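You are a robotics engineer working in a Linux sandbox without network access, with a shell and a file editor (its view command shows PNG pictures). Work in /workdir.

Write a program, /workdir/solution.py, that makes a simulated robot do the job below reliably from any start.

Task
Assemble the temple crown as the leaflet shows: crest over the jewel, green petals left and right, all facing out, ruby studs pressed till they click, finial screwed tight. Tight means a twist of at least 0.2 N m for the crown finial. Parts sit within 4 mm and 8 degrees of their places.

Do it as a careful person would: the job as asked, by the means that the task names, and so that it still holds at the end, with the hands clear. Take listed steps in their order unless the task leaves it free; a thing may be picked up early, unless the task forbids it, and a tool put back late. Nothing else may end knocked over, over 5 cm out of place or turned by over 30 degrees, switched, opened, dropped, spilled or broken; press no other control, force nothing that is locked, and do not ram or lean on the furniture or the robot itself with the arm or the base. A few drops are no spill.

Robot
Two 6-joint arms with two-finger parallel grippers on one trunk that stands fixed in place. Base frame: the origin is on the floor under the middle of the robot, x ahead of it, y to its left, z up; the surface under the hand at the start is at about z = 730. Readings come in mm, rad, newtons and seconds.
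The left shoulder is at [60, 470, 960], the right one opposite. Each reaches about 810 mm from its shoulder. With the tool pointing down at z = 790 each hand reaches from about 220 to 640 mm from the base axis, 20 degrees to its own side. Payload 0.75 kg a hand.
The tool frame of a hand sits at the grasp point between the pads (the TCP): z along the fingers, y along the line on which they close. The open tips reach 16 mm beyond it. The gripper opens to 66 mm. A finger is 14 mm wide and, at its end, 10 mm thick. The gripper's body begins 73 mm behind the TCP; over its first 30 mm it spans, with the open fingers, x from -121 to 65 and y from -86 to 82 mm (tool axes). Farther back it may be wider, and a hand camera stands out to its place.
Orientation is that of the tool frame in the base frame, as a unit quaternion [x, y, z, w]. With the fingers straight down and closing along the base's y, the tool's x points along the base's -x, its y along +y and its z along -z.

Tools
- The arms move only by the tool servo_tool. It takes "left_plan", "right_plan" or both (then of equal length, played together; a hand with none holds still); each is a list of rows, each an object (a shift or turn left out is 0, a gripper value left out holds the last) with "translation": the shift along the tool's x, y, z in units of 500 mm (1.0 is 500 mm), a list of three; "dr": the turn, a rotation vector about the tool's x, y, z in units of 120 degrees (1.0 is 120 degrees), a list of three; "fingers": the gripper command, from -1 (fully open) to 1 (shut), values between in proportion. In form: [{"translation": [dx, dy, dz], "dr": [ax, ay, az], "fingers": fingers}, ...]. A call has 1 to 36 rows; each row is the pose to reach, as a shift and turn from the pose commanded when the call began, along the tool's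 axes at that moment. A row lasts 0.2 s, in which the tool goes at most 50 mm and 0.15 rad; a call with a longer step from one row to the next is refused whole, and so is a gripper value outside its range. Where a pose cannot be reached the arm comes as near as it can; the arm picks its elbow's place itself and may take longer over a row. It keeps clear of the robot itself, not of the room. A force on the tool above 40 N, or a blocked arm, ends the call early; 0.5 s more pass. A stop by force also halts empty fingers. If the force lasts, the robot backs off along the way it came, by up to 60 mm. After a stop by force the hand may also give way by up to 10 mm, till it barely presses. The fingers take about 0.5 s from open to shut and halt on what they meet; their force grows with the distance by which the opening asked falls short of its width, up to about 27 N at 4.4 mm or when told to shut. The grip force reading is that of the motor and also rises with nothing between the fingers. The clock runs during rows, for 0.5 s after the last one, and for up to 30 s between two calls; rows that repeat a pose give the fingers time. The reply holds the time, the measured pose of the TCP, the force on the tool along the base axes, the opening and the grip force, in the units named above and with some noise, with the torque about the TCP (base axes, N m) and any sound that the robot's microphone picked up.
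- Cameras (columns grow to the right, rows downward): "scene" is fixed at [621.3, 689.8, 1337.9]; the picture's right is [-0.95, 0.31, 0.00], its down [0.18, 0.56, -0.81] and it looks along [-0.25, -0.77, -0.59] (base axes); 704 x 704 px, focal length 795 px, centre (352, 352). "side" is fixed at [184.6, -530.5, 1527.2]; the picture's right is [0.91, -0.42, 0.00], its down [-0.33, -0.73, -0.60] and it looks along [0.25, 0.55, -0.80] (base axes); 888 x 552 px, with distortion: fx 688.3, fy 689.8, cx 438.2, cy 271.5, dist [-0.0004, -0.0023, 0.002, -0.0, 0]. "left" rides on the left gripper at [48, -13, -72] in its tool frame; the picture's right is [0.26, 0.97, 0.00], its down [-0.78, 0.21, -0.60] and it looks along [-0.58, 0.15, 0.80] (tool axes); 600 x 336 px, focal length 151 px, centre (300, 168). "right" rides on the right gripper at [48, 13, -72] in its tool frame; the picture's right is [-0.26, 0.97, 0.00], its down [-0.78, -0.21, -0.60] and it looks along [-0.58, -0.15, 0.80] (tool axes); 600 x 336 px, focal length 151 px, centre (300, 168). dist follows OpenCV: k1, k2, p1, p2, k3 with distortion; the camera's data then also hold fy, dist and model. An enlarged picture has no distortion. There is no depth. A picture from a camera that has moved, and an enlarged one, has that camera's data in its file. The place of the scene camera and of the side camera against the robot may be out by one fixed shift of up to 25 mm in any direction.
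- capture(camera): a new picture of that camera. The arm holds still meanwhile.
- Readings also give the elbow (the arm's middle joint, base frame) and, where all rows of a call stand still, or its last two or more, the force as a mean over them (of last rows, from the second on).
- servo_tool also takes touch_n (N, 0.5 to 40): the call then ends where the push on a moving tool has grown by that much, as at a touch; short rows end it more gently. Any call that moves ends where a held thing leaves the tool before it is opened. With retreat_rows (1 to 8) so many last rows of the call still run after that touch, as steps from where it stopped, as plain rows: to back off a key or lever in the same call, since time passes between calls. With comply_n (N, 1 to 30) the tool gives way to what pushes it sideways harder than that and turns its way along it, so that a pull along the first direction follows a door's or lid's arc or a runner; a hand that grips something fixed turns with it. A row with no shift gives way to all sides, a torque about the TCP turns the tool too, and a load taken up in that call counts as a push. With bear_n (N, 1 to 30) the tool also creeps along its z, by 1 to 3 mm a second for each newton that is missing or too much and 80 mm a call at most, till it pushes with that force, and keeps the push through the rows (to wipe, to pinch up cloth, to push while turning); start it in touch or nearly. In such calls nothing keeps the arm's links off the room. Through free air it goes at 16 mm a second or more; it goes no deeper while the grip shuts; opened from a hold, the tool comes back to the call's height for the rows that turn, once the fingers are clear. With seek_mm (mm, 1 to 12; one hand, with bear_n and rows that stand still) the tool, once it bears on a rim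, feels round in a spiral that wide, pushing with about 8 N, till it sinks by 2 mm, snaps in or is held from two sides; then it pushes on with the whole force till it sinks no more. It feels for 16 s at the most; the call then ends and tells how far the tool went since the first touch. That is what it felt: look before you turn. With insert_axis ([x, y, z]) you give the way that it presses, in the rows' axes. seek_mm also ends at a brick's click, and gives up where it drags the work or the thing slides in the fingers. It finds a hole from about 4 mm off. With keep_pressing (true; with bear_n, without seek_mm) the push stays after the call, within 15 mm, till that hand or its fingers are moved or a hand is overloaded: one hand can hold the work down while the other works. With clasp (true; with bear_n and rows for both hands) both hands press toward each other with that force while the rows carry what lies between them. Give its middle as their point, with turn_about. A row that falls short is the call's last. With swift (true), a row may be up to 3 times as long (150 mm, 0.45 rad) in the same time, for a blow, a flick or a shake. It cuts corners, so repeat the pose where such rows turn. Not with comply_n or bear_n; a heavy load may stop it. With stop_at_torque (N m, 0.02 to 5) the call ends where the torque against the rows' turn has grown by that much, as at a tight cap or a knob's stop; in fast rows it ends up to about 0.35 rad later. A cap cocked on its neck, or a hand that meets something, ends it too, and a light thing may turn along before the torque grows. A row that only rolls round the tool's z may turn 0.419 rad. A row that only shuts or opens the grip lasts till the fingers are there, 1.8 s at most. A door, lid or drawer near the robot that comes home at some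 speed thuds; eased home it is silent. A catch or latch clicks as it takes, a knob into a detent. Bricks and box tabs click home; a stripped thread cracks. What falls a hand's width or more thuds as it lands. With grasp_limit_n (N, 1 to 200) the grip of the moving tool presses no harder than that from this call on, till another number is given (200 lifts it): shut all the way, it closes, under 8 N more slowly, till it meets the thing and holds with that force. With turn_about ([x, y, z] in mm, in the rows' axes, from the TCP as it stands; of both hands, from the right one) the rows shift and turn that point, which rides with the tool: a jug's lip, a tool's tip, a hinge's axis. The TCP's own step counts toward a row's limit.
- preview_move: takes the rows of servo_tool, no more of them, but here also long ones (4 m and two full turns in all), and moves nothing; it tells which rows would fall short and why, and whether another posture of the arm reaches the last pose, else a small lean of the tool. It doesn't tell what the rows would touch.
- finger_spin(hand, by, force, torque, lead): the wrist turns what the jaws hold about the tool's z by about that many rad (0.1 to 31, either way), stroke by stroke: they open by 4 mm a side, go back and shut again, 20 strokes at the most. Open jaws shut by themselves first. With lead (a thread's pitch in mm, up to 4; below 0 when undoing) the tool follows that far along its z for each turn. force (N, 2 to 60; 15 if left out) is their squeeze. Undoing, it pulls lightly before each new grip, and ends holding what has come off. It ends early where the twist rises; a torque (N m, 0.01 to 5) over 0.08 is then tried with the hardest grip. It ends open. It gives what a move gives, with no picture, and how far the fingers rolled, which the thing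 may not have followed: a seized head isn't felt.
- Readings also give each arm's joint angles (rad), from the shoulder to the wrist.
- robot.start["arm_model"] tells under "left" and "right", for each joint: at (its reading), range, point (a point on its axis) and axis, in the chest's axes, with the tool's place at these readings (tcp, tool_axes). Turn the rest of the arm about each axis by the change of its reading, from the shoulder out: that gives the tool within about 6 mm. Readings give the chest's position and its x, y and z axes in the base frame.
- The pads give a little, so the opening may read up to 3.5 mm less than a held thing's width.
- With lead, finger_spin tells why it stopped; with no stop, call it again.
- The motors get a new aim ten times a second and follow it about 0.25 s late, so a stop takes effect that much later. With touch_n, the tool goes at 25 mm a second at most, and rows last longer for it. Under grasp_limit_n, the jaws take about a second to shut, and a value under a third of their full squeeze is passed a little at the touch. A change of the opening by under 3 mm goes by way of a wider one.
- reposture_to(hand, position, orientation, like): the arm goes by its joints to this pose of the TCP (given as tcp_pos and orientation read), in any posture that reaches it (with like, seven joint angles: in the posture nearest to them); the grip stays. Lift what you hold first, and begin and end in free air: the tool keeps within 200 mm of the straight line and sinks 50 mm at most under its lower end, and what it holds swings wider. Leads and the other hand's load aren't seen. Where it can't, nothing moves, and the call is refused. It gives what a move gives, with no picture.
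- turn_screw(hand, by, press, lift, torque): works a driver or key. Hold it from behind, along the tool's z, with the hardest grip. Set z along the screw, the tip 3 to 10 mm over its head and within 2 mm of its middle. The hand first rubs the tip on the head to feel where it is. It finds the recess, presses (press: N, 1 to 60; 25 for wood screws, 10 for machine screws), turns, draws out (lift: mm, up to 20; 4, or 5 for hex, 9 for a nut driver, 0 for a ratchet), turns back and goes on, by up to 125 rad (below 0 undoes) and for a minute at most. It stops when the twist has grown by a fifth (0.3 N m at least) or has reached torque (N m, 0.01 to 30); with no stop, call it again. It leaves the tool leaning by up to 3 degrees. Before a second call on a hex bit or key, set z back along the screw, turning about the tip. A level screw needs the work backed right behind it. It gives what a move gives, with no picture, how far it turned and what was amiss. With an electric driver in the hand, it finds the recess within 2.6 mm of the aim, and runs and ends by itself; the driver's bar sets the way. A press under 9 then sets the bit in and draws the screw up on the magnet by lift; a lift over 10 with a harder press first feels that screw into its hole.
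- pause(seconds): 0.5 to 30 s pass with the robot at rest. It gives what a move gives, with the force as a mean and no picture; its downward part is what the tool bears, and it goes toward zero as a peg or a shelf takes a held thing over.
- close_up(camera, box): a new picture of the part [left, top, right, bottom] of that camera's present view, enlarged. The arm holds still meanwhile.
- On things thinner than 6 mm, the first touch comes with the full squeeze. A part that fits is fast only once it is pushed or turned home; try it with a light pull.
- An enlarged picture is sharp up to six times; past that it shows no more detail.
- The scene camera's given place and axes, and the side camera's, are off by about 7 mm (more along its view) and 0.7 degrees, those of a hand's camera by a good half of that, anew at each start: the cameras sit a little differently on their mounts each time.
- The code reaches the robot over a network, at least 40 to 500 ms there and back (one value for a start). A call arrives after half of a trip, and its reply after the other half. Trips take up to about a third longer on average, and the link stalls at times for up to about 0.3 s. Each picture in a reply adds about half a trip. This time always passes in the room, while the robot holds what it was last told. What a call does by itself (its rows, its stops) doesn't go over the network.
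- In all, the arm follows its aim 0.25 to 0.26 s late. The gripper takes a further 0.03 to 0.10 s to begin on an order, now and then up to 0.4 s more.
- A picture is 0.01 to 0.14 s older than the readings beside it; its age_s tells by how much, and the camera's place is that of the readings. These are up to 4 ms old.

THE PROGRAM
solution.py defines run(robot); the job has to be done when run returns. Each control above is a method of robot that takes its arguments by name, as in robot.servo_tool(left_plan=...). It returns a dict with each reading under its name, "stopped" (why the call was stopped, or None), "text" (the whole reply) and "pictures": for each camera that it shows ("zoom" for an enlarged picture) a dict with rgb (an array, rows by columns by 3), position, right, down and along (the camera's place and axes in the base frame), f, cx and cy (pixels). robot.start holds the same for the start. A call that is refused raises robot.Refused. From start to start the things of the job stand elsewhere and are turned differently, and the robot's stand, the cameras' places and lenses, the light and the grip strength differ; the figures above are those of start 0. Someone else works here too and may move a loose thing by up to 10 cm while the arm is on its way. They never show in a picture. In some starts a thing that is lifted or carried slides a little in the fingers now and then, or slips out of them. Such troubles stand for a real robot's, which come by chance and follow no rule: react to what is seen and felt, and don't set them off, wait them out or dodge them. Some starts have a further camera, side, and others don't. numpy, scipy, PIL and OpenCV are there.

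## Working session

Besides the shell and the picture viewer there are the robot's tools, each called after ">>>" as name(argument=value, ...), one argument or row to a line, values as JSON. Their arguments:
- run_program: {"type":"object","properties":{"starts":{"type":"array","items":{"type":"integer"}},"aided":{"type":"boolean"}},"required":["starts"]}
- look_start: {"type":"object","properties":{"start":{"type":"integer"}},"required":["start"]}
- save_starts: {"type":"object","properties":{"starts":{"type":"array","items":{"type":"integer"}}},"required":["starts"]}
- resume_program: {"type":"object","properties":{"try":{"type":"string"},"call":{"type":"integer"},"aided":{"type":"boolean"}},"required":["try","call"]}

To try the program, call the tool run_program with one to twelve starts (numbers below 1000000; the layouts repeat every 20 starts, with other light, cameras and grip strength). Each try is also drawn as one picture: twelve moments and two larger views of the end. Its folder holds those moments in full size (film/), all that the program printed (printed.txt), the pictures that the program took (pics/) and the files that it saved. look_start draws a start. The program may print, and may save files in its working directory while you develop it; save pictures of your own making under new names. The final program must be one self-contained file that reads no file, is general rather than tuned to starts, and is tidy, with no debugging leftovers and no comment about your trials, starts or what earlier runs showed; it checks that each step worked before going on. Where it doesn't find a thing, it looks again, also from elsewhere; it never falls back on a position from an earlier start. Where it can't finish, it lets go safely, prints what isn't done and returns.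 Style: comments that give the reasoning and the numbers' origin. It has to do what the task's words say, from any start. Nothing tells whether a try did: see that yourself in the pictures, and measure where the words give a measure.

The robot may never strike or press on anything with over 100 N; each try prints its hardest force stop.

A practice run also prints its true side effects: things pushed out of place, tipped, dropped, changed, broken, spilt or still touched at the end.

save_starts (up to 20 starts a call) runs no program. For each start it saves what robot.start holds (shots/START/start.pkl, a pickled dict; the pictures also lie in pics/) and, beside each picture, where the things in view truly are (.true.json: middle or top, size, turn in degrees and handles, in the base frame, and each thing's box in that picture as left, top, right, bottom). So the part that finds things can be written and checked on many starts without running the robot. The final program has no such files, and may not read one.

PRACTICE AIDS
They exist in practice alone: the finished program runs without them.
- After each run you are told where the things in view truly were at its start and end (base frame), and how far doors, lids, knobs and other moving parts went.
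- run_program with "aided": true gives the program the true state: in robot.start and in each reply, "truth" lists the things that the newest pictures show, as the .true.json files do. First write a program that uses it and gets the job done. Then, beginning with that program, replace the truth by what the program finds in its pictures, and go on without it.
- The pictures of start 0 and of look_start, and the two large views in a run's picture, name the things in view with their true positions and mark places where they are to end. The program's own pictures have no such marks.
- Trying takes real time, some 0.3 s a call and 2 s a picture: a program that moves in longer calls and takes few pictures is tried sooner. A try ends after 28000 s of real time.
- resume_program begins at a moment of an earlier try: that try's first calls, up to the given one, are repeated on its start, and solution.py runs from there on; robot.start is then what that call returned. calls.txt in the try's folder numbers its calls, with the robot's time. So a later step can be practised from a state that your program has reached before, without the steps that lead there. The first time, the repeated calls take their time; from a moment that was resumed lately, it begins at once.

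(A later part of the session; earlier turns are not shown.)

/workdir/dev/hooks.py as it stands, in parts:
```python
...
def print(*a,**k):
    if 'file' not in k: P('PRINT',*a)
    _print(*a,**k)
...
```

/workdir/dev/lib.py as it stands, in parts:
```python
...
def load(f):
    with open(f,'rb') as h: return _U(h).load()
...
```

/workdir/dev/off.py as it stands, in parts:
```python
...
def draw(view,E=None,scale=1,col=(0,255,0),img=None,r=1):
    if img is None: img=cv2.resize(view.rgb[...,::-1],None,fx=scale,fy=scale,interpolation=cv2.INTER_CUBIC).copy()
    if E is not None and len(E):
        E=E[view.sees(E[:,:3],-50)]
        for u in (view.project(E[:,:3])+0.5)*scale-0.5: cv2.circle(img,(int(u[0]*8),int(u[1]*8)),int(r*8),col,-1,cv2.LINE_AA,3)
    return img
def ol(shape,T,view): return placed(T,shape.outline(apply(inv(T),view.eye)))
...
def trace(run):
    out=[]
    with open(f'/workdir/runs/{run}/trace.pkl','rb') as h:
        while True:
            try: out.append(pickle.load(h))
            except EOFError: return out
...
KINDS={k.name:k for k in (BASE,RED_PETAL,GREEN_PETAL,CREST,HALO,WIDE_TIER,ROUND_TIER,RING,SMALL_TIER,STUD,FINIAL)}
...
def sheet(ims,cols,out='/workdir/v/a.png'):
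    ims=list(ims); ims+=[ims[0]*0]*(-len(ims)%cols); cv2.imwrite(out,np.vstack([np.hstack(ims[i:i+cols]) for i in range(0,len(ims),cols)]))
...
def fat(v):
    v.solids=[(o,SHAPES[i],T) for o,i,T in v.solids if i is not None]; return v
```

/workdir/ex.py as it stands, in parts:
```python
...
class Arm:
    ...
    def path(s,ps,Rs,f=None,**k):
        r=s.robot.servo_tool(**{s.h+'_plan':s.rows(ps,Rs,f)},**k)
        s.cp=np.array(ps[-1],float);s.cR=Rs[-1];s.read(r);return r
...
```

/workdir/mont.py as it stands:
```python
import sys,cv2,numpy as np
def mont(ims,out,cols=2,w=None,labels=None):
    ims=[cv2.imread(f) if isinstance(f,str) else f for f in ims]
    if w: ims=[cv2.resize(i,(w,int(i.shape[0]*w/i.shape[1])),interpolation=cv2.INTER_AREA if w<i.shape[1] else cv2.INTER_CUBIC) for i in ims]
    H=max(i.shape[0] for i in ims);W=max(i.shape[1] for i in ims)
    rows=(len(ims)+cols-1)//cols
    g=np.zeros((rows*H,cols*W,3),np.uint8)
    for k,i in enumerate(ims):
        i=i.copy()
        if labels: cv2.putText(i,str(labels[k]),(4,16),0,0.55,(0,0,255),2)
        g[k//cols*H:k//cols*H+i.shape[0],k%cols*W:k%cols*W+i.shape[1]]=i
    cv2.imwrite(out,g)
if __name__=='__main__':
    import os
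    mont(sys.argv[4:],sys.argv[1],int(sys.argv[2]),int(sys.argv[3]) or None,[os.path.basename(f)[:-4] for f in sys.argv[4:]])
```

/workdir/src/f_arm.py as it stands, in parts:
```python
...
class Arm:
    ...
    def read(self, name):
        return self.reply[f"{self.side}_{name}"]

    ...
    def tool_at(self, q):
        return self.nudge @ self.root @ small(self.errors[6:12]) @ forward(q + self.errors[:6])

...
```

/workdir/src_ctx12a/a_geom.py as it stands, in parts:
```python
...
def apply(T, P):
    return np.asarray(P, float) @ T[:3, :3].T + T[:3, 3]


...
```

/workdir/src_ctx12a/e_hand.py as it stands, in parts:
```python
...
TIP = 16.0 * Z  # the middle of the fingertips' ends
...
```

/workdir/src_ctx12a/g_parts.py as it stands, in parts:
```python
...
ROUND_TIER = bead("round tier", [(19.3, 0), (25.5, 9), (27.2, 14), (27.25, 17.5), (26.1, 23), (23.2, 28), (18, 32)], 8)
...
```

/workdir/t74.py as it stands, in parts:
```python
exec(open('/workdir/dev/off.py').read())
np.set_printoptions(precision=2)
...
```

View /workdir/runs/028_start108/film.png

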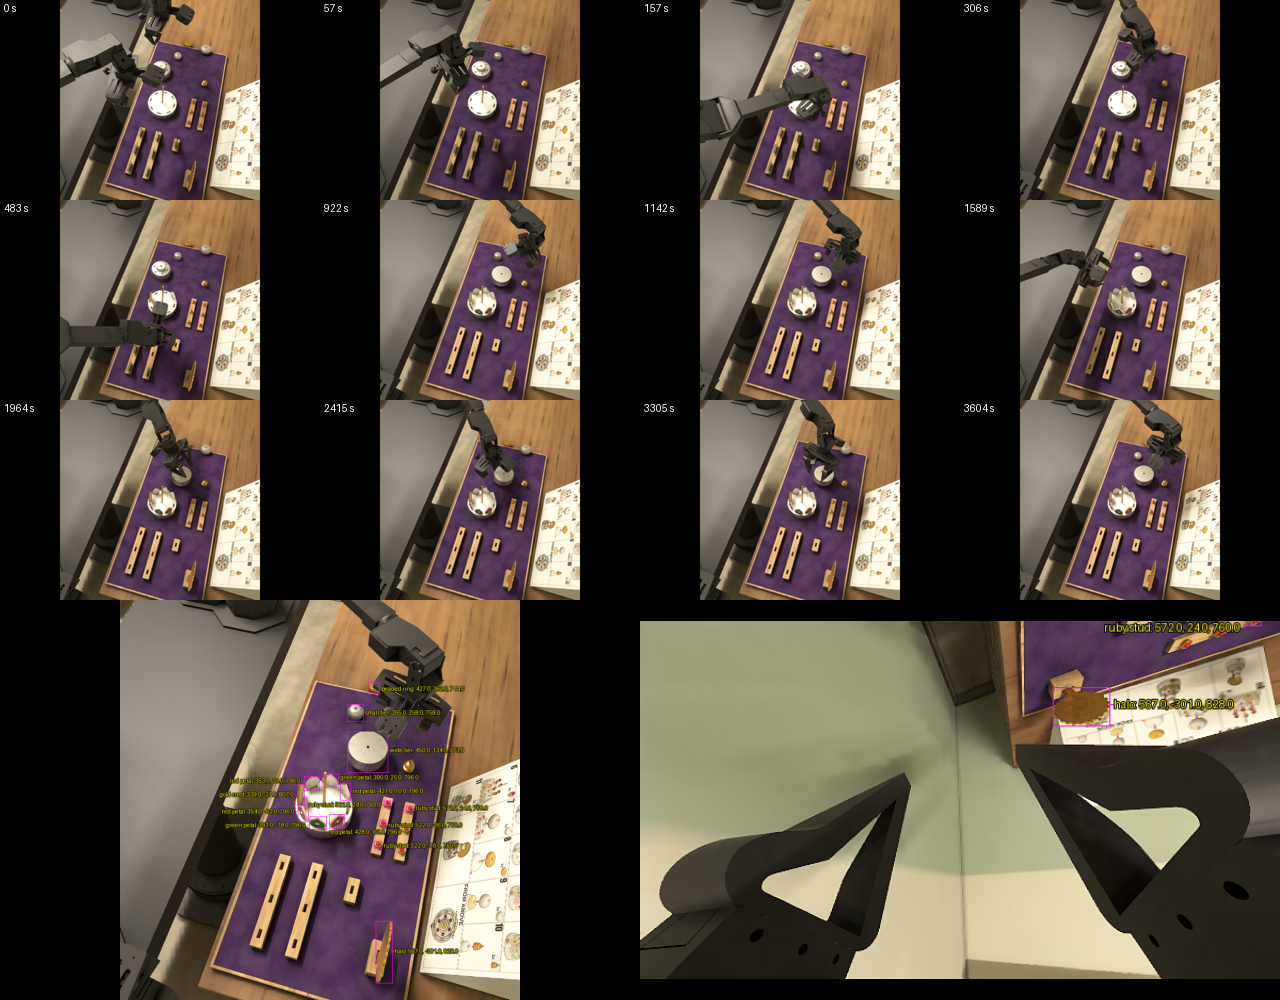

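```bash
cd /workdir; grep -H "left the tool" runs/0[12]*/log.txt | cut -c1-120; grep -n -A48 "FORCED" runs/028_start104/log.txt | cut -c1-190; grep -A12 "FORCED" runs/028_start115/log.txt | cut -c1-190
```

```text
runs/020_start1/log.txt:[1105 1951]    !! servo_tool stopped in row 18 (left hand): the held thing left the tool; the co
runs/021_start33/log.txt:[728 1105]    !! servo_tool stopped in row 1 (left hand): the held thing left the tool; the com
runs/021_start36/log.txt:[447 821]    !! servo_tool stopped in row 4 (left hand): the held thing left the tool; the comm
runs/021_start36/log.txt:[1202 2232]    !! servo_tool stopped in row 2 (left hand): the held thing left the tool; the co
runs/021_start37/log.txt:[717 1124]    !! servo_tool stopped in row 4 (left hand): the held thing left the tool; the com
250:[681 1182] FORCED DROP round tier [ 18.3  30.2 204.6]
251-[682 1184]    !! servo_tool None ['heard: thud, thud']
252-[682 1184]   grip 66 w 65.9 f 0.1 moved [ 0.4 -1.   1.8]
253-[683 1186]   grip 0 w 0.0 f 20.0 moved [ 0.1 -0.1  0.1]
254-[683 1186] PRINT Trouble with the round tier: stopped on its way (forced).
255-[683 1186] PRINT Trouble with the round tier: the round tier has slipped out of the fingers.
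256-[692 1201] identify [32. 85.  0.] 4 roundv:689/0.88 round^:485/0.57
257-[692 1201] == round tier [34.3 86.7 30.4] -> ('offer', array([-1.2,  1. ,  1.2,  2.5,  2. , -2. ]), array([-39.7,  28. , 325.5])) L 19.5 lean 150
258-[695 1218]   fit round tier 1 v 200 0.93 [-1.4  3.2  1.3] [-0.   1.1 -0.5]
259-[699 1222]   fit round tier 1 v 201 0.91 [-0.1  0.1  0.4] [-0.2  0.2 -0.9]
260-[704 1229]   descend [ 0.6  0.3 25.8] -> [-0.1  0.4 -0.7] in 5 turn [-0.4 -0.4  0.3]
261-[705 1231]   grip 0 w 53.0 f 25.6 moved [-0.4  0.1 -0.8]
262-[708 1243] == round tier [-29.8  30.7 306.9] -> [ 1.6 -4.8 91. ] R 1.9 lean -30
263-[711 1249]   fit round tier 1 v 151 0.77 [-0.8 -0.3  0.3] [-0.3 -0.6  1.7]
264-[716 1255]   fit round tier 1 v 169 0.82 [-0.  -0.6 -0.4] [-0.1 -0.1 -0.2]
265-[719 1259]   descend [ 0.6  0.8 26.8] -> [-0.1 -0.2  0.1] in 3 turn [-0.4 -0.3  0.1]
266-[720 1261]   grip 0 w 53.1 f 26.1 moved [-0.1 -0.   0. ]
267-[721 1263]   grip 66.0 w 66.2 f 0.0 moved [-1.7 -1.2 -0.5]
268-[732 1287]   fit base 2 v 105 0.61 [ 0.5 -5.   0. ] [-0.   0.   1.4]
269-[732 1287]   fit wide tier 2 v 23 0.43 [ 0.7  0.4 -0. ] [-0.   0.   0.8]
270-[735 1296]   descend [-0.4  4.8 93.7] -> [-0.4  0.4 81.3] in 3 turn [-0.2 -0.1 -0.2]
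271-[738 1299]   sink to 75.0 False [ 0.8  1.6 80.3] in 3 F [-0.2, 0.3, 6.2]
272-[739 1300]    nudge 5 [ 0.7  0.3 80. ] F [-0.2, -0.9, 8.5] w 52.8
273-[753 1328]   fit base 2 v 85 0.2 [ 6.6 -3.7 -0. ] [ 0.  0. -0.]
274-[753 1328] PRINT Trouble with the round tier: the base isn't where it was.
275-[761 1351] PRINT Trouble with the round tier: the round tier sits askew in the fingers.
276-[771 1366]   descend [ 0.4  0.2 14.2] -> [ 0.3 -0.6  3.1] in 2 turn [-0.7 -0.2 -0. ]
277-[772 1367]   sink to 1 True [-0.4  0.4  1.1] in 1 F [-2.1, -1.7, 1.6]
278-[773 1368]    press 3 [ 0.   0.1 -0.1] F [1.2, 1.3, 5.5] w 52.8
279-[775 1370]   grip 61.8 w 62.0 f 0.1 moved [0.8 0.2 0.4]
280-[780 1374]   fit base 3 v 3090 0.79 [19.2 37.2  0.3] [ 0.1 -0.  -9.9]
281-[791 1420] identify [-93. -85.   0.] 4 round^:665/0.86 roundv:491/0.66
282-[791 1420] == round tier [-84.3 -72.    0.1] -> [21.2 27.3 91.3] R 0.8 lean -23
283-[794 1433]   fit round tier 1 v 186 0.85 [0.1 0.4 0.5] [ 0.7 -0.3 -0.2]
284-[798 1438]   fit round tier 1 v 182 0.83 [-0.  -0.1  0.1] [ 0.1 -0.   0.1]
285-[802 1443]   descend [ 0.5  0.2 25.8] -> [ 0.2 -0.8 -1. ] in 4 turn [-0.7 -0.9  0.4]
286-[803 1444]   grip 0 w 53.0 f 26.0 moved [ 0.  -0.  -0.1]
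287-[812 1462]   fit base 2 v 307 0.88 [ 0.1 -0.5 -0.1] [ 0.  -0.   0.3]
288-[812 1462]   fit wide tier 2 v 37 0.9 [ 0.1  0.3 -0. ] [ 0.  -0.  -0.1]
289-[815 1472]   descend [ 0.3  1.2 95. ] -> [-0.2  0.1 80.9] in 3 turn [-0.9 -1.   0.6]
290-[818 1475]   sink to 75.0 True [-0.3  0.7 74. ] in 3 F [0.8, 0.2, 1.1]
291-[825 1487]   sink to 1 True [0.5 0.5 1.3] in 7 F [-0.5, 0.3, 4.8]
292-[826 1488]    press 3 [0.6 0.5 1.2] F [0.7, 1.6, 9.1] w 53.0
293-[828 1491]   grip 62.0 w 62.0 f 0.0 moved [ 0.  -0.1  0. ]
294-[832 1494]   fit base 2 v 2559 0.71 [-0.1  0.4 -0.1] [-0.   0.1 -0.3]
295-[832 1494]   fit wide tier 2 v 1080 0.66 [ 0.2 -0.2 -0.1] [-0.1 -0.1 -0.1]
296-[832 1494]   verdict round tier 293 0.76
297-[832 1494] DONE round tier truth [([413.0, 2.0, 853.0], -59.0, 0)] model [413.2   1.2 852.1] base [21.4 27.3] -10.7 cpu 339
298-[832 1494] checkpoint 832 
[474 803] FORCED DROP ruby stud [ 85.5   8.6 151.3]
[475 804]   grip 27.1 w 27.0 f 0.0 moved [0.3 0.  1. ]
[476 805]   grip 0 w 0.0 f 25.7 moved [0.2 0.4 0.5]
[476 805] PRINT Trouble with the ruby stud: stopped on its way (forced).
[476 805] PRINT Trouble with the ruby stud: the ruby stud has slipped out of the fingers.
[484 823]   verdict ruby stud 71 0.11
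[496 854] identify [84.5 -7.5  0. ] 4 rubyv:428/0.63
[496 854] == ruby stud [130.  50.  12.] -> [-30.1  15.5  74.1] L 5.0 lean 15
[508 887]   descend [-1.4  2.4 15.5] -> [-0.6 -0.1 -1. ] in 3 turn [ 0.3 -0.4  0.3]
[509 889]   grip 0 w 11.1 f 32.7 moved [-0.3  0.2 -1.2]
[517 900]   fit base 1 v 585 0.73 [-0.1  0.2 -0.2] [-0.1 -0.1  0. ]
[517 900]   fit wide tier 1 v 125 0.84 [ 0.  -0.   0.2] [-0.  -0.1  0.1]
[521 907]   descend [-0.5 -0.8 22.5] -> [ 0.4 -0.5  9.2] in 4 turn [ 0.2 -0.6  0.5]
```

View /workdir/runs/028_start104/film.png

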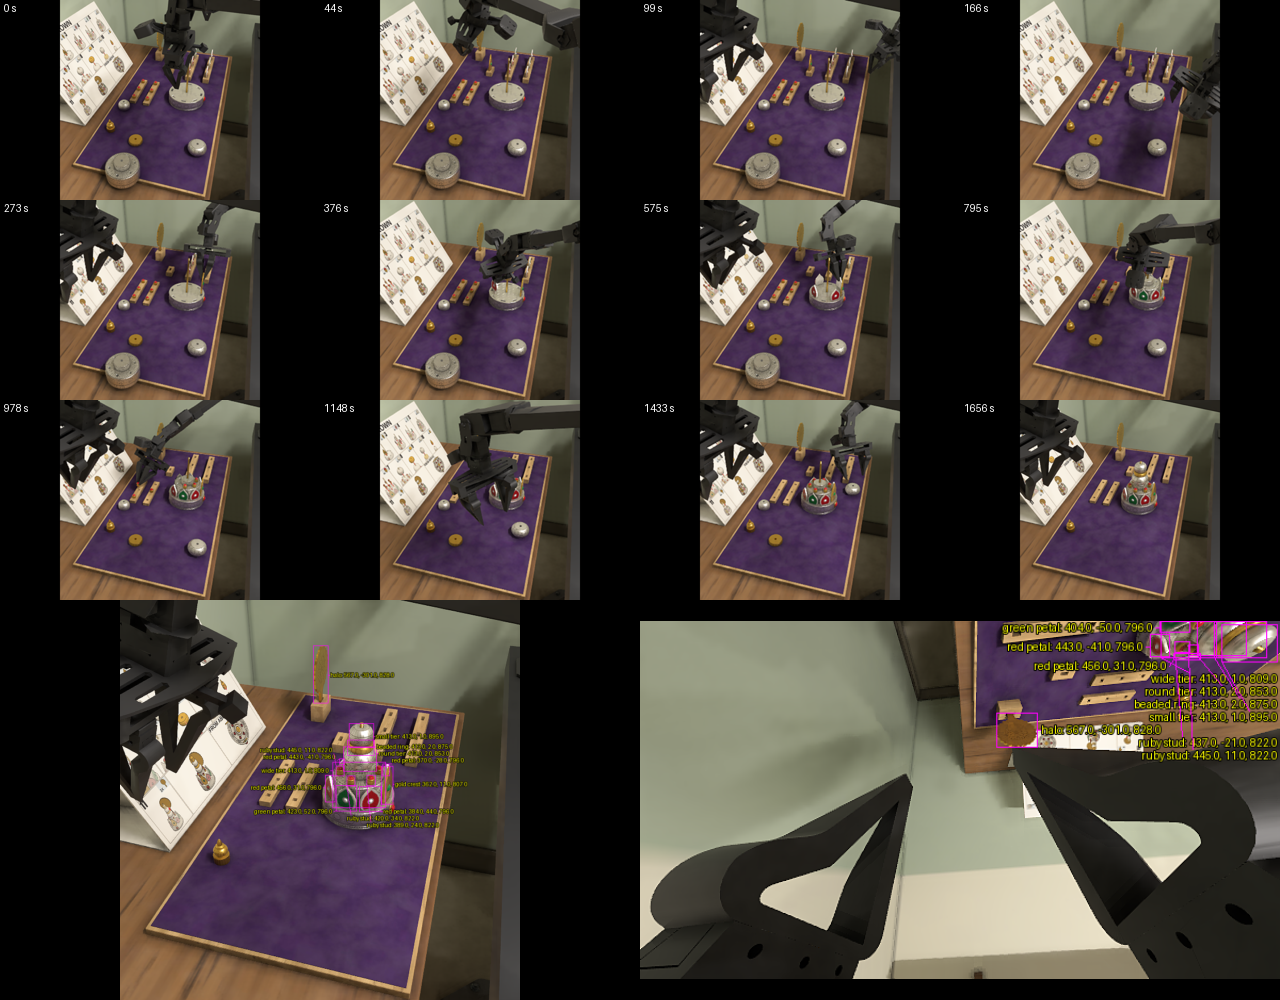

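```bash
cd /workdir; ls runs/028_start104 | grep -E "^p07[2-9]" ; cat > t75.py <<'EOF'
exec(open('/workdir/dev/off.py').read())
np.set_printoptions(precision=2)
J=load('runs/028_start104/ck_832.pkl'); A=J.arms[1]
for t in trace('028_start104'):
    if 720<t['n']<770 and t['side']=='right':
        T=A.tool_at(t['q']); print(t['n'],t['by'],len(t['aims']),'tip',apply(T,TIP).round(1),'z',T[:3,2].round(2),'q',t['q'].round(2),'F',t['F'],t['w'])
        if t['by'][1]=='swing': print('      ',[apply(A.tool_at(q),TIP).round().tolist() for q in t['aims'][:10]])
ims=[]
for f in sorted(glob.glob('runs/028_start104/p07[3-6]*.pkl')):
    views,things=load(f)
    for v in views:
        v=fat(v); img=draw(v,ol(ROUND_TIER.shape,things[0][1],v),1.0)
        for n,T in things[1:]:
            if n in('base','wide tier'): img=draw(v,ol(KINDS[n].shape,T,v),1.0,(255,255,0),img)
        img=cv2.resize(img,(int(img.shape[1]*330/img.shape[0]),330)); img=cv2.copyMakeBorder(img,0,0,0,600-img.shape[1],0); cv2.putText(img,os.path.basename(f)[:5],(3,14),0,0.5,(0,0,255)); ims.append(img)
sheet(ims,2)
EOF
python3 t75.py | cut -c1-260
```

```text
p0732_roundtier.pkl
p0745_roundtier.pkl
p0753_roundtier.pkl
p0760_roundtier.pkl
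p0769_roundtier.pkl
p0794_roundtier.pkl
p0798_roundtier.pkl
722 ['follow', 'glide', 'lift'] 3 tip [-30.9  34.2 324.1] z [ 0.01  0.51 -0.86] q [0.87 0.46 0.94 0.35 1.38 2.56] F [-5.4 -6.8 -5.6] 53.1
723 ['follow', 'glide', 'lift'] 1 tip [-31.1  34.  327.8] z [ 0.01  0.51 -0.86] q [0.87 0.46 0.93 0.35 1.39 2.56] F [-5.8 -6.3 -4.5] 53.1
724 ['follow', 'glide', 'lift'] 3 tip [-30.9  35.  370.1] z [ 0.01  0.51 -0.86] q [0.87 0.53 0.66 0.34 1.57 2.63] F [-6.3 -7.5 -6.3] 53.1
725 ['follow', 'swing', 'travel'] 19 tip [ -36.7 -414.4  385.2] z [ 0.43  0.05 -0.9 ] q [ 0.09 -0.46  1.8   0.02  1.4  -0.01] F [2.6 1.6 1.8] 53.1
       [[-23.0, 19.0, 386.0], [-9.0, -7.0, 392.0], [4.0, -33.0, 398.0], [14.0, -59.0, 403.0], [23.0, -86.0, 407.0], [29.0, -113.0, 410.0], [33.0, -141.0, 413.0], [36.0, -168.0, 414.0], [36.0, -195.0, 415.0], [35.0, -222.0, 416.0]]
727 ['follow', 'swing', 'travel'] 18 tip [  1.2  -2.4 212.1] z [-0.07  0.48 -0.87] q [0.75 0.5  1.23 0.47 1.19 2.12] F [-6.2 -4.4 -1.3] 53.1
       [[-26.0, -403.0, 383.0], [-12.0, -381.0, 378.0], [0.0, -358.0, 373.0], [11.0, -335.0, 367.0], [21.0, -310.0, 360.0], [28.0, -285.0, 352.0], [35.0, -260.0, 344.0], [39.0, -234.0, 334.0], [42.0, -208.0, 324.0], [44.0, -183.0, 313.0]]
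729 ['steer', 'descend', 'g'] 2 tip [  0.8  -0.7 204.1] z [-0.07  0.49 -0.87] q [0.75 0.5  1.26 0.48 1.16 2.11] F [0.1 1.2 2.1] 53.1
730 ['steer', 'descend', 'g'] 1 tip [  1.2  -0.4 196.9] z [-0.06  0.49 -0.87] q [0.75 0.51 1.28 0.49 1.13 2.1 ] F [-0.1  0.4  1.3] 53.1
733 ['steer', 'descend', 'g'] 1 tip [  1.1  -4.7 188.5] z [-0.08  0.5  -0.86] q [0.74 0.51 1.3  0.51 1.12 2.04] F [1.6 2.3 1.3] 53.1
734 ['steer', 'descend', 'g'] 1 tip [  1.2  -4.8 186.9] z [-0.08  0.5  -0.86] q [0.74 0.51 1.31 0.52 1.11 2.03] F [0.2 1.  1.5] 53.1
735 ['steer', 'descend', 'g'] 1 tip [  1.1  -5.  184.1] z [-0.08  0.5  -0.86] q [0.74 0.51 1.31 0.52 1.11 2.02] F [0.6 0.9 1. ] 53.1
736 ['follow', 'glide', 'sink'] 1 tip [  1.2  -5.1 183.3] z [-0.08  0.5  -0.86] q [0.74 0.51 1.32 0.52 1.1  2.02] F [0.9 1.8 3.4] 53.1
737 ['follow', 'glide', 'sink'] 1 tip [  1.8  -4.4 183.3] z [-0.08  0.51 -0.86] q [0.74 0.51 1.32 0.53 1.1  2.02] F [-0.3  1.8  3.9] 53.1
738 ['follow', 'glide', 'sink'] 1 tip [  2.2  -3.9 183.2] z [-0.08  0.51 -0.86] q [0.73 0.52 1.32 0.53 1.1  2.01] F [-0.2  0.3  6.2] 53.1
739 ['bear', 'enter', 'insert'] 1 tip [  2.1  -5.1 182.9] z [-0.08  0.51 -0.86] q [0.73 0.51 1.32 0.53 1.1  2.01] F [-0.2 -0.9  8.5] 52.8
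740 ['relax', 'insert', 'put'] 2 tip [  2.   -5.6 182.3] z [-0.08  0.5  -0.86] q [0.73 0.51 1.32 0.53 1.1  2.01] F [ 0.6  2.1 -1.1] 53.0
741 ['follow', 'glide', 'lift'] 3 tip [ -0.1  -6.3 192.3] z [-0.09  0.5  -0.86] q [0.73 0.5  1.3  0.52 1.14 2.02] F [-0.7 -0.7 -3.8] 53.0
742 ['follow', 'glide', 'lift'] 1 tip [  0.1  -6.1 206. ] z [-0.09  0.5  -0.86] q [0.73 0.49 1.28 0.52 1.17 2.04] F [-0.4 -1.1 -3.5] 53.0
743 ['follow', 'swing', 'travel'] 8 tip [  56.  -122.5  257.7] z [ 0.13  0.74 -0.66] q [0.41 0.2  1.69 0.92 0.97 2.16] F [ 5.8  3.  -1. ] 53.0
       [[6.0, -14.0, 222.0], [15.0, -30.0, 229.0], [23.0, -46.0, 236.0], [31.0, -62.0, 243.0], [38.0, -79.0, 249.0], [45.0, -97.0, 255.0], [52.0, -114.0, 261.0], [55.0, -123.0, 264.0]]
747 ['follow', 'swing', 'travel'] 51 tip [  5.  -10.9 212.4] z [ 0.38  0.12 -0.92] q [ 0.99  0.47  1.25 -0.28  1.16 -2.32] F [-3.4 -5.6 -2.2] 52.8
       [[54.0, -118.0, 255.0], [52.0, -115.0, 253.0], [50.0, -113.0, 251.0], [48.0, -110.0, 248.0], [45.0, -107.0, 246.0], [43.0, -105.0, 244.0], [41.0, -103.0, 242.0], [39.0, -100.0, 240.0], [37.0, -98.0, 237.0], [36.0, -96.0, 235.0]]
749 ['steer', 'descend', 'g'] 2 tip [  6.4  -8.2 205.3] z [ 0.39  0.13 -0.91] q [ 0.99  0.47  1.27 -0.29  1.12 -2.32] F [0.8 1.7 1.2] 52.8
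750 ['steer', 'descend', 'g'] 1 tip [  6.   -8.3 197.9] z [ 0.39  0.13 -0.91] q [ 0.99  0.48  1.29 -0.29  1.1  -2.31] F [ 0.5 -0.3  1.7] 52.8
751 ['steer', 'descend', 'g'] 1 tip [  6.2  -8.5 195.3] z [ 0.4   0.13 -0.91] q [ 0.99  0.48  1.3  -0.3   1.1  -2.29] F [0.9 0.1 1. ] 52.8
755 ['follow', 'swing', 'travel'] 50 tip [ 166.2 -114.    76. ] z [ 0.22  0.35 -0.91] q [0.5  0.76 1.21 0.29 0.86 2.53] F [0.5 1.4 1.4] 52.8
       [[6.0, -6.0, 192.0], [8.0, -6.0, 190.0], [10.0, -6.0, 187.0], [12.0, -6.0, 184.0], [14.0, -6.0, 181.0], [16.0, -6.0, 179.0], [17.0, -6.0, 176.0], [19.0, -6.0, 174.0], [21.0, -7.0, 171.0], [23.0, -7.0, 168.0]]
757 ['steer', 'descend', 'g'] 4 tip [ 167.4 -116.3   47. ] z [ 0.22  0.34 -0.91] q [0.5  0.81 1.23 0.3  0.8  2.51] F [0.5 1.2 1.3] 52.8
758 ['steer', 'descend', 'g'] 2 tip [ 167.3 -116.2   33.3] z [ 0.22  0.35 -0.91] q [0.49 0.83 1.23 0.32 0.77 2.48] F [1.7 0.3 0.8] 52.8
759 ['steer', 'descend', 'g'] 1 tip [ 167.8 -117.1   26.5] z [ 0.22  0.35 -0.91] q [0.5  0.85 1.23 0.32 0.76 2.48] F [0.4 0.4 1.3] 52.8
761 ['follow', 'glide', 'lift'] 4 tip [ 166.7 -117.8   79.7] z [ 0.22  0.35 -0.91] q [0.49 0.75 1.21 0.29 0.87 2.52] F [-0.1  0.8 -4.3] 52.8
762 ['follow', 'swing', 'travel'] 11 tip [-78.5 -63.7 103.4] z [-0.09  0.44 -0.89] q [0.78 0.36 1.85 0.59 0.8  2.11] F [1.2 0.7 1.3] 52.8
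       [[157.0, -107.0, 104.0], [133.0, -92.0, 122.0], [108.0, -78.0, 140.0], [82.0, -65.0, 157.0], [55.0, -55.0, 173.0], [27.0, -46.0, 190.0], [1.0, -41.0, 191.0], [-23.0, -45.0, 154.0], [-47.0, -51.0, 130.0], [-72.0, -59.0, 108.0]]
764 ['steer', 'descend', 'g'] 6 tip [-83.5 -61.6  58.3] z [-0.1   0.44 -0.89] q [0.79 0.45 1.88 0.68 0.71 1.99] F [0.1 0.3 0.9] 52.8
765 ['steer', 'descend', 'g'] 3 tip [-83.9 -60.9  42.1] z [-0.11  0.44 -0.89] q [0.79 0.49 1.88 0.72 0.68 1.95] F [0.8 0.8 1.3] 52.8
766 ['steer', 'descend', 'g'] 1 tip [-82.2 -60.7  35.1] z [-0.1   0.44 -0.89] q [0.79 0.51 1.88 0.74 0.66 1.93] F [ 0.5 -0.2  1.5] 52.8
767 ['steer', 'descend', 'g'] 1 tip [-82.5 -61.   29.5] z [-0.1   0.44 -0.89] q [0.79 0.52 1.88 0.75 0.65 1.91] F [0.9 0.7 1.2] 52.8
```

View /workdir/v/a.png

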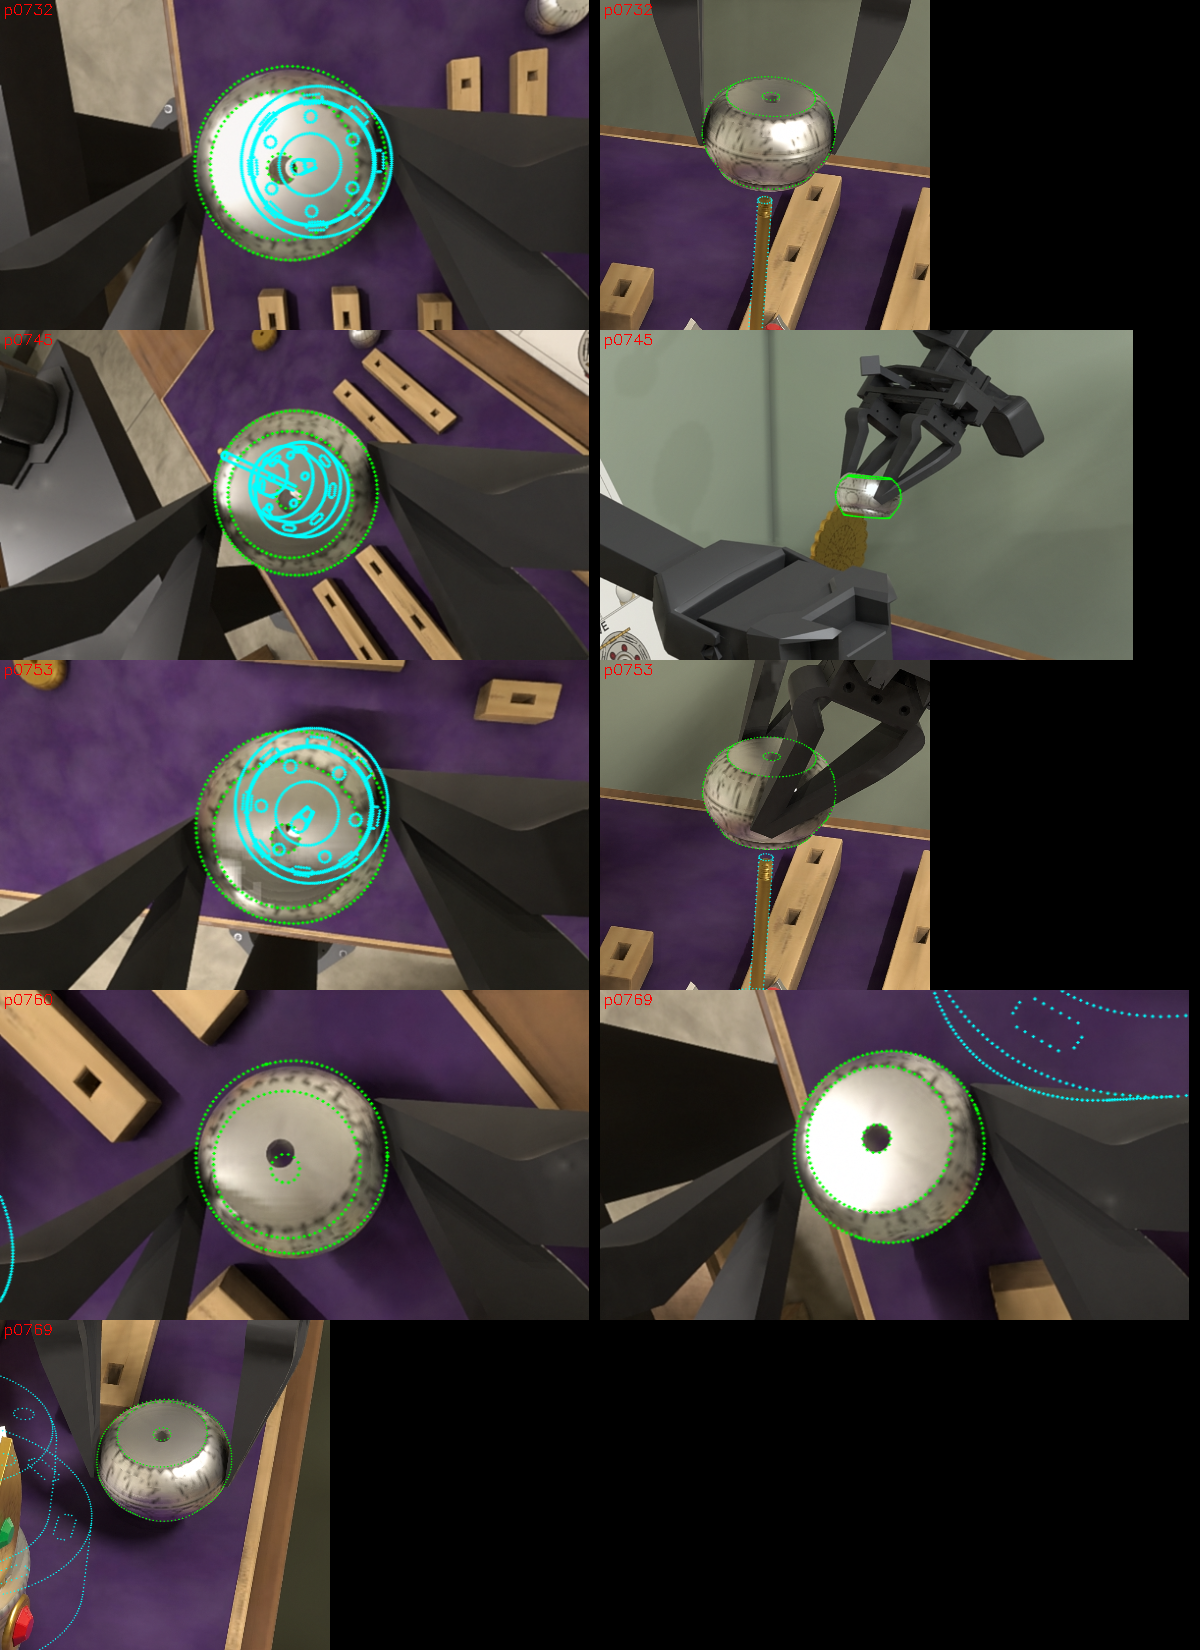

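```bash
cd /workdir; grep -B7 -A4 "left the tool" runs/020_start1/log.txt | cut -c1-170; echo; grep -B5 -A6 "^\[1202" runs/021_start36/log.txt | cut -c1-170 | head -30; echo; awk '$2>1120 && $2<1230' runs/026_start82/calls.txt | tr '\n' ';' | sed 's/ s servo_tool/S/g; s/ s close_up/c/g' ; echo; grep -A14 FORCED runs/028_start117/log.txt | cut -c1-150;  grep -A14 FORCED runs/028_start112/log.txt | cut -c1-150; grep -A14 FORCED runs/028_start108/log.txt | cut -c1-150
```

```text
[1095 1912]   fit finial 3 v 197 0.66 [1.1 0.2 0.5] [ 0.1 -0.3 -0. ]
[1098 1930]   descend [ 0.3  0.9 18.9] -> [0.4 0.2 9.2] in 3 turn [-0.8 -1.6  0.1]
[1100 1932]   sink to 4.8 False [0.9 0.6 6.2] in 2 F [1.6, -1.1, 9.9]
[1104 1934]   fit base 3 v 1654 0.76 [-0.6 -0.5 -0.2] [-0.   0.2  0.1]
[1104 1934]   fit wide tier 3 v 659 0.8 [-0.5 -0.1  0. ] [-0.  -0.1 -0.1]
[1104 1934]   fit finial 3 v 212 0.69 [-0.4  0.1  0.3] [ 0.8  2.4 -0.6]
[1104 1934]    thread 0 [0.2 0.8 6.6] F [-1.8, 2.7, 6.7] w 24.5
[1105 1951]    !! servo_tool stopped in row 18 (left hand): the held thing left the tool; the commanded pose is now the measured one ['stopped in row 18 (left hand): the 
[1106 1954]    roll q6 0.992 tip [-0.6  3.2  0.3] w 0.0 F [-0.6, -2.9, 0.7] M [0.06, 0.07, 0.12]
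[1107 1956]    roll q6 1.840 tip [-5.1  0.4  1.5] w 0.0 F [-5.1, 3.1, 0.0] M [0.02, -0.08, 0.16]
[1108 1958]    roll q6 2.490 tip [-4.  -1.6  3.9] w 0.0 F [-2.1, -1.7, 4.4] M [0.02, -0.15, 0.17]
[1111 1962]   grip 36.0 w 35.5 f 0.1 moved [ 0.6 -1.8  1.9]

[1197 2226]    roll q6 -1.551 tip [2.6 1.7 3.4] w 24.4 F [1.7, -1.8, 4.0] M [0.0, 0.06, 0.22]
[1198 2228]    roll q6 -1.355 tip [2.1 2.6 3.6] w 24.9 F [-1.8, 2.0, 1.2] M [-0.03, -0.06, 0.21]
[1199 2229]    roll q6 -1.150 tip [1.7 2.6 3.5] w 24.7 F [0.1, 1.6, 2.9] M [-0.03, 0.0, 0.13]
[1200 2230]    roll q6 -0.952 tip [0.7 1.7 3.3] w 24.4 F [-1.7, 0.7, 1.5] M [0.1, -0.07, 0.15]
[1201 2231]    roll q6 -0.751 tip [-0.   0.6  3.8] w 23.3 F [-1.1, 0.2, 3.1] M [-0.03, 0.12, 0.08]
[1202 2232]    !! servo_tool stopped in row 2 (left hand): the held thing left the tool; the commanded pose is now the measured one ['stopped in row 2 (left hand): the he
[1205 2236]   grip 36 w 35.9 f 0.2 moved [-0.4 -0.2 -0. ]
[1205 2236] PRINT Trouble with the finial: the finial doesn't turn with the fingers.
[1219 2251]   fit base 3 v 2782 0.45 [-11.7  10.9   0.1] [  0.    0.4 -10.2]
[1219 2251]   fit wide tier 3 v 1061 0.52 [-0.3  0.3  0.2] [-0.2  0.2 -0.5]
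[1219 2251]   fit finial 3 v 161 0.31 [ 1.4 -0.3 -1.8] [-1.2  0.4  0. ]
[1219 2251] PRINT Trouble with the finial: the finial has come off the spindle.

782 1120.7S;783 1120.8c;784 1120.9c;785 1133.8S;786 1133.9c;787 1134.1c;788 1135.8S;789 1136.8S;790 1137.5S;791 1137.6c;792 1139.3S;793 1140.1S;794 1140.9S;795 1141.7S;796 1142.9S;797 1144.1S;798 1145.8S;799 1151.7S;800 1151.8c;801 1153.0S;802 1153.7S;803 1153.8c;804 1153.9c;805 1161.7S;806 1162.5S;807 1163.3S;808 1164.1S;809 1164.9S;810 1165.7S;811 1166.6S;812 1168.2S;813 1169.8S;814 1171.4S;815 1173.0S;816 1174.6S;817 1176.1S;818 1177.1S;819 1177.9S;820 1179.3S;821 1180.2S;822 1181.4S;823 1182.8S;824 1183.6S;825 1184.9S;826 1185.8S;827 1185.9c;828 1186.0c;829 1197.1S;830 1197.2c;831 1197.4c;832 1199.2S;833 1200.0S;834 1200.7S;835 1200.8c;836 1202.3S;837 1203.0S;838 1203.8S;839 1204.6S;840 1205.8S;841 1206.9S;842 1207.7S;843 1209.5S;844 1213.3S;845 1214.2 s reposture_to;846 1219.4S;847 1219.5c;848 1222.5S;849 1222.5c;
[341 688] FORCED DROP green petal [  62.1 -159.5  117.9]
[342 690]    !! servo_tool None ['heard: thud']
[342 690]   grip 18.8 w 18.7 f 0.1 moved [1.8 0.7 0.7]
[343 692]   grip 0 w 0.0 f 25.8 moved [-0.1 -0.  -0.2]
[343 692] PRINT Trouble with the green petal: stopped on its way (forced).
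[343 692] PRINT Trouble with the green petal: the green petal has slipped out of the fingers.
[350 702]   verdict green petal 95 0.14
[361 734] identify [  87. -125.    0.] 3 greenv:119/0.18
[366 750] identify [  79.5 -160.     0. ] 3 greenv:144/0.24
[374 766] identify [  87.  -107.5    0. ] 4 greenv:141/0.20
[380 789] identify [  77.  -132.5    0. ] 4 greenv:195/0.25
[385 806] identify [-0.1 -0.2 44.7] 3 greenv:117/0.34
[395 854] identify [  89.5 -125.     0. ] 2 greenv:95/0.23
[401 870] identify [  79.5 -162.5    0. ] 4 greenv:159/0.18
[410 909] identify [  82. -130.    0.] 4 greenv:178/0.22
[1167 1961] FORCED DROP halo [ 159.3 -190.5  155.3]
[1168 1963]   grip 19.1 w 19.1 f 0.1 moved [-0.5 -0.3  0.1]
[1169 1965]   grip 0 w 0.0 f 23.9 moved [-0.3 -0.4  0.8]
[1169 1965] PRINT Trouble with the halo: stopped on its way (forced).
[1169 1965] PRINT Trouble with the halo: the halo has slipped out of the fingers.
[1175 1975]   verdict halo 174 0.12
[1188 2006] identify [ 184.5 -220.     0. ] 3 halov:95/0.08
[1193 2021] identify [ 224.5 -325.     0. ] 3 halov:325/0.26
[1198 2036] identify [ 204.5 -237.5    0. ] 3 halov:75/0.10
[1204 2051] identify [ 3.7 -7.  44.5] 4 halov:290/0.34
[1217 2089] identify [ 227. -330.    0.] 3 halov:313/0.30
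[1222 2103] identify [ 172.  -212.5    0. ] 3 halov:132/0.12
[1236 2151] identify [ 219.5 -257.5    0. ] 3 halov:278/0.22
[1241 2164] identify [ 182. -220.    0.] 3 halov:141/0.12
[1246 2178] identify [ 199.5 -240.     0. ] 3 halov:85/0.13
[434 749] FORCED DROP wide tier [ 15.2  77.4 210.5]
[435 751]    !! servo_tool None ['heard: thud']
[435 751]   grip 55.9 w 55.7 f 0.0 moved [ 1.2 -1.   0.6]
[436 752]   grip 0 w 0.1 f 18.8 moved [-1.2 -0.4  1.7]
[436 752] PRINT Trouble with the wide tier: stopped on its way (forced).
[436 752] PRINT Trouble with the wide tier: the wide tier has slipped out of the fingers.
[445 763] identify [ 74.5 160.    0. ] 4 wide^:248/0.12
[450 778] identify [ 94.5 142.5   0. ] 3 wide^:151/0.13
[455 793] identify [ 67. 185.   0.] 3 wide^:232/0.17
[462 814] identify [ 69.5 135.    0. ] 4 wide^:271/0.14
[468 827] identify [ 49.5 162.5   0. ] 4 wide^:359/0.17
[473 842] identify [ 97.  172.5   0. ] 3 wide^:250/0.19
[479 861] identify [117. 155.   0.] 4 wide^:126/0.10
[485 873] identify [ 44.5 137.5   0. ] 4 wide^:364/0.18
[495 908] identify [ 49.5 165.    0. ] 3 wide^:155/0.13
```

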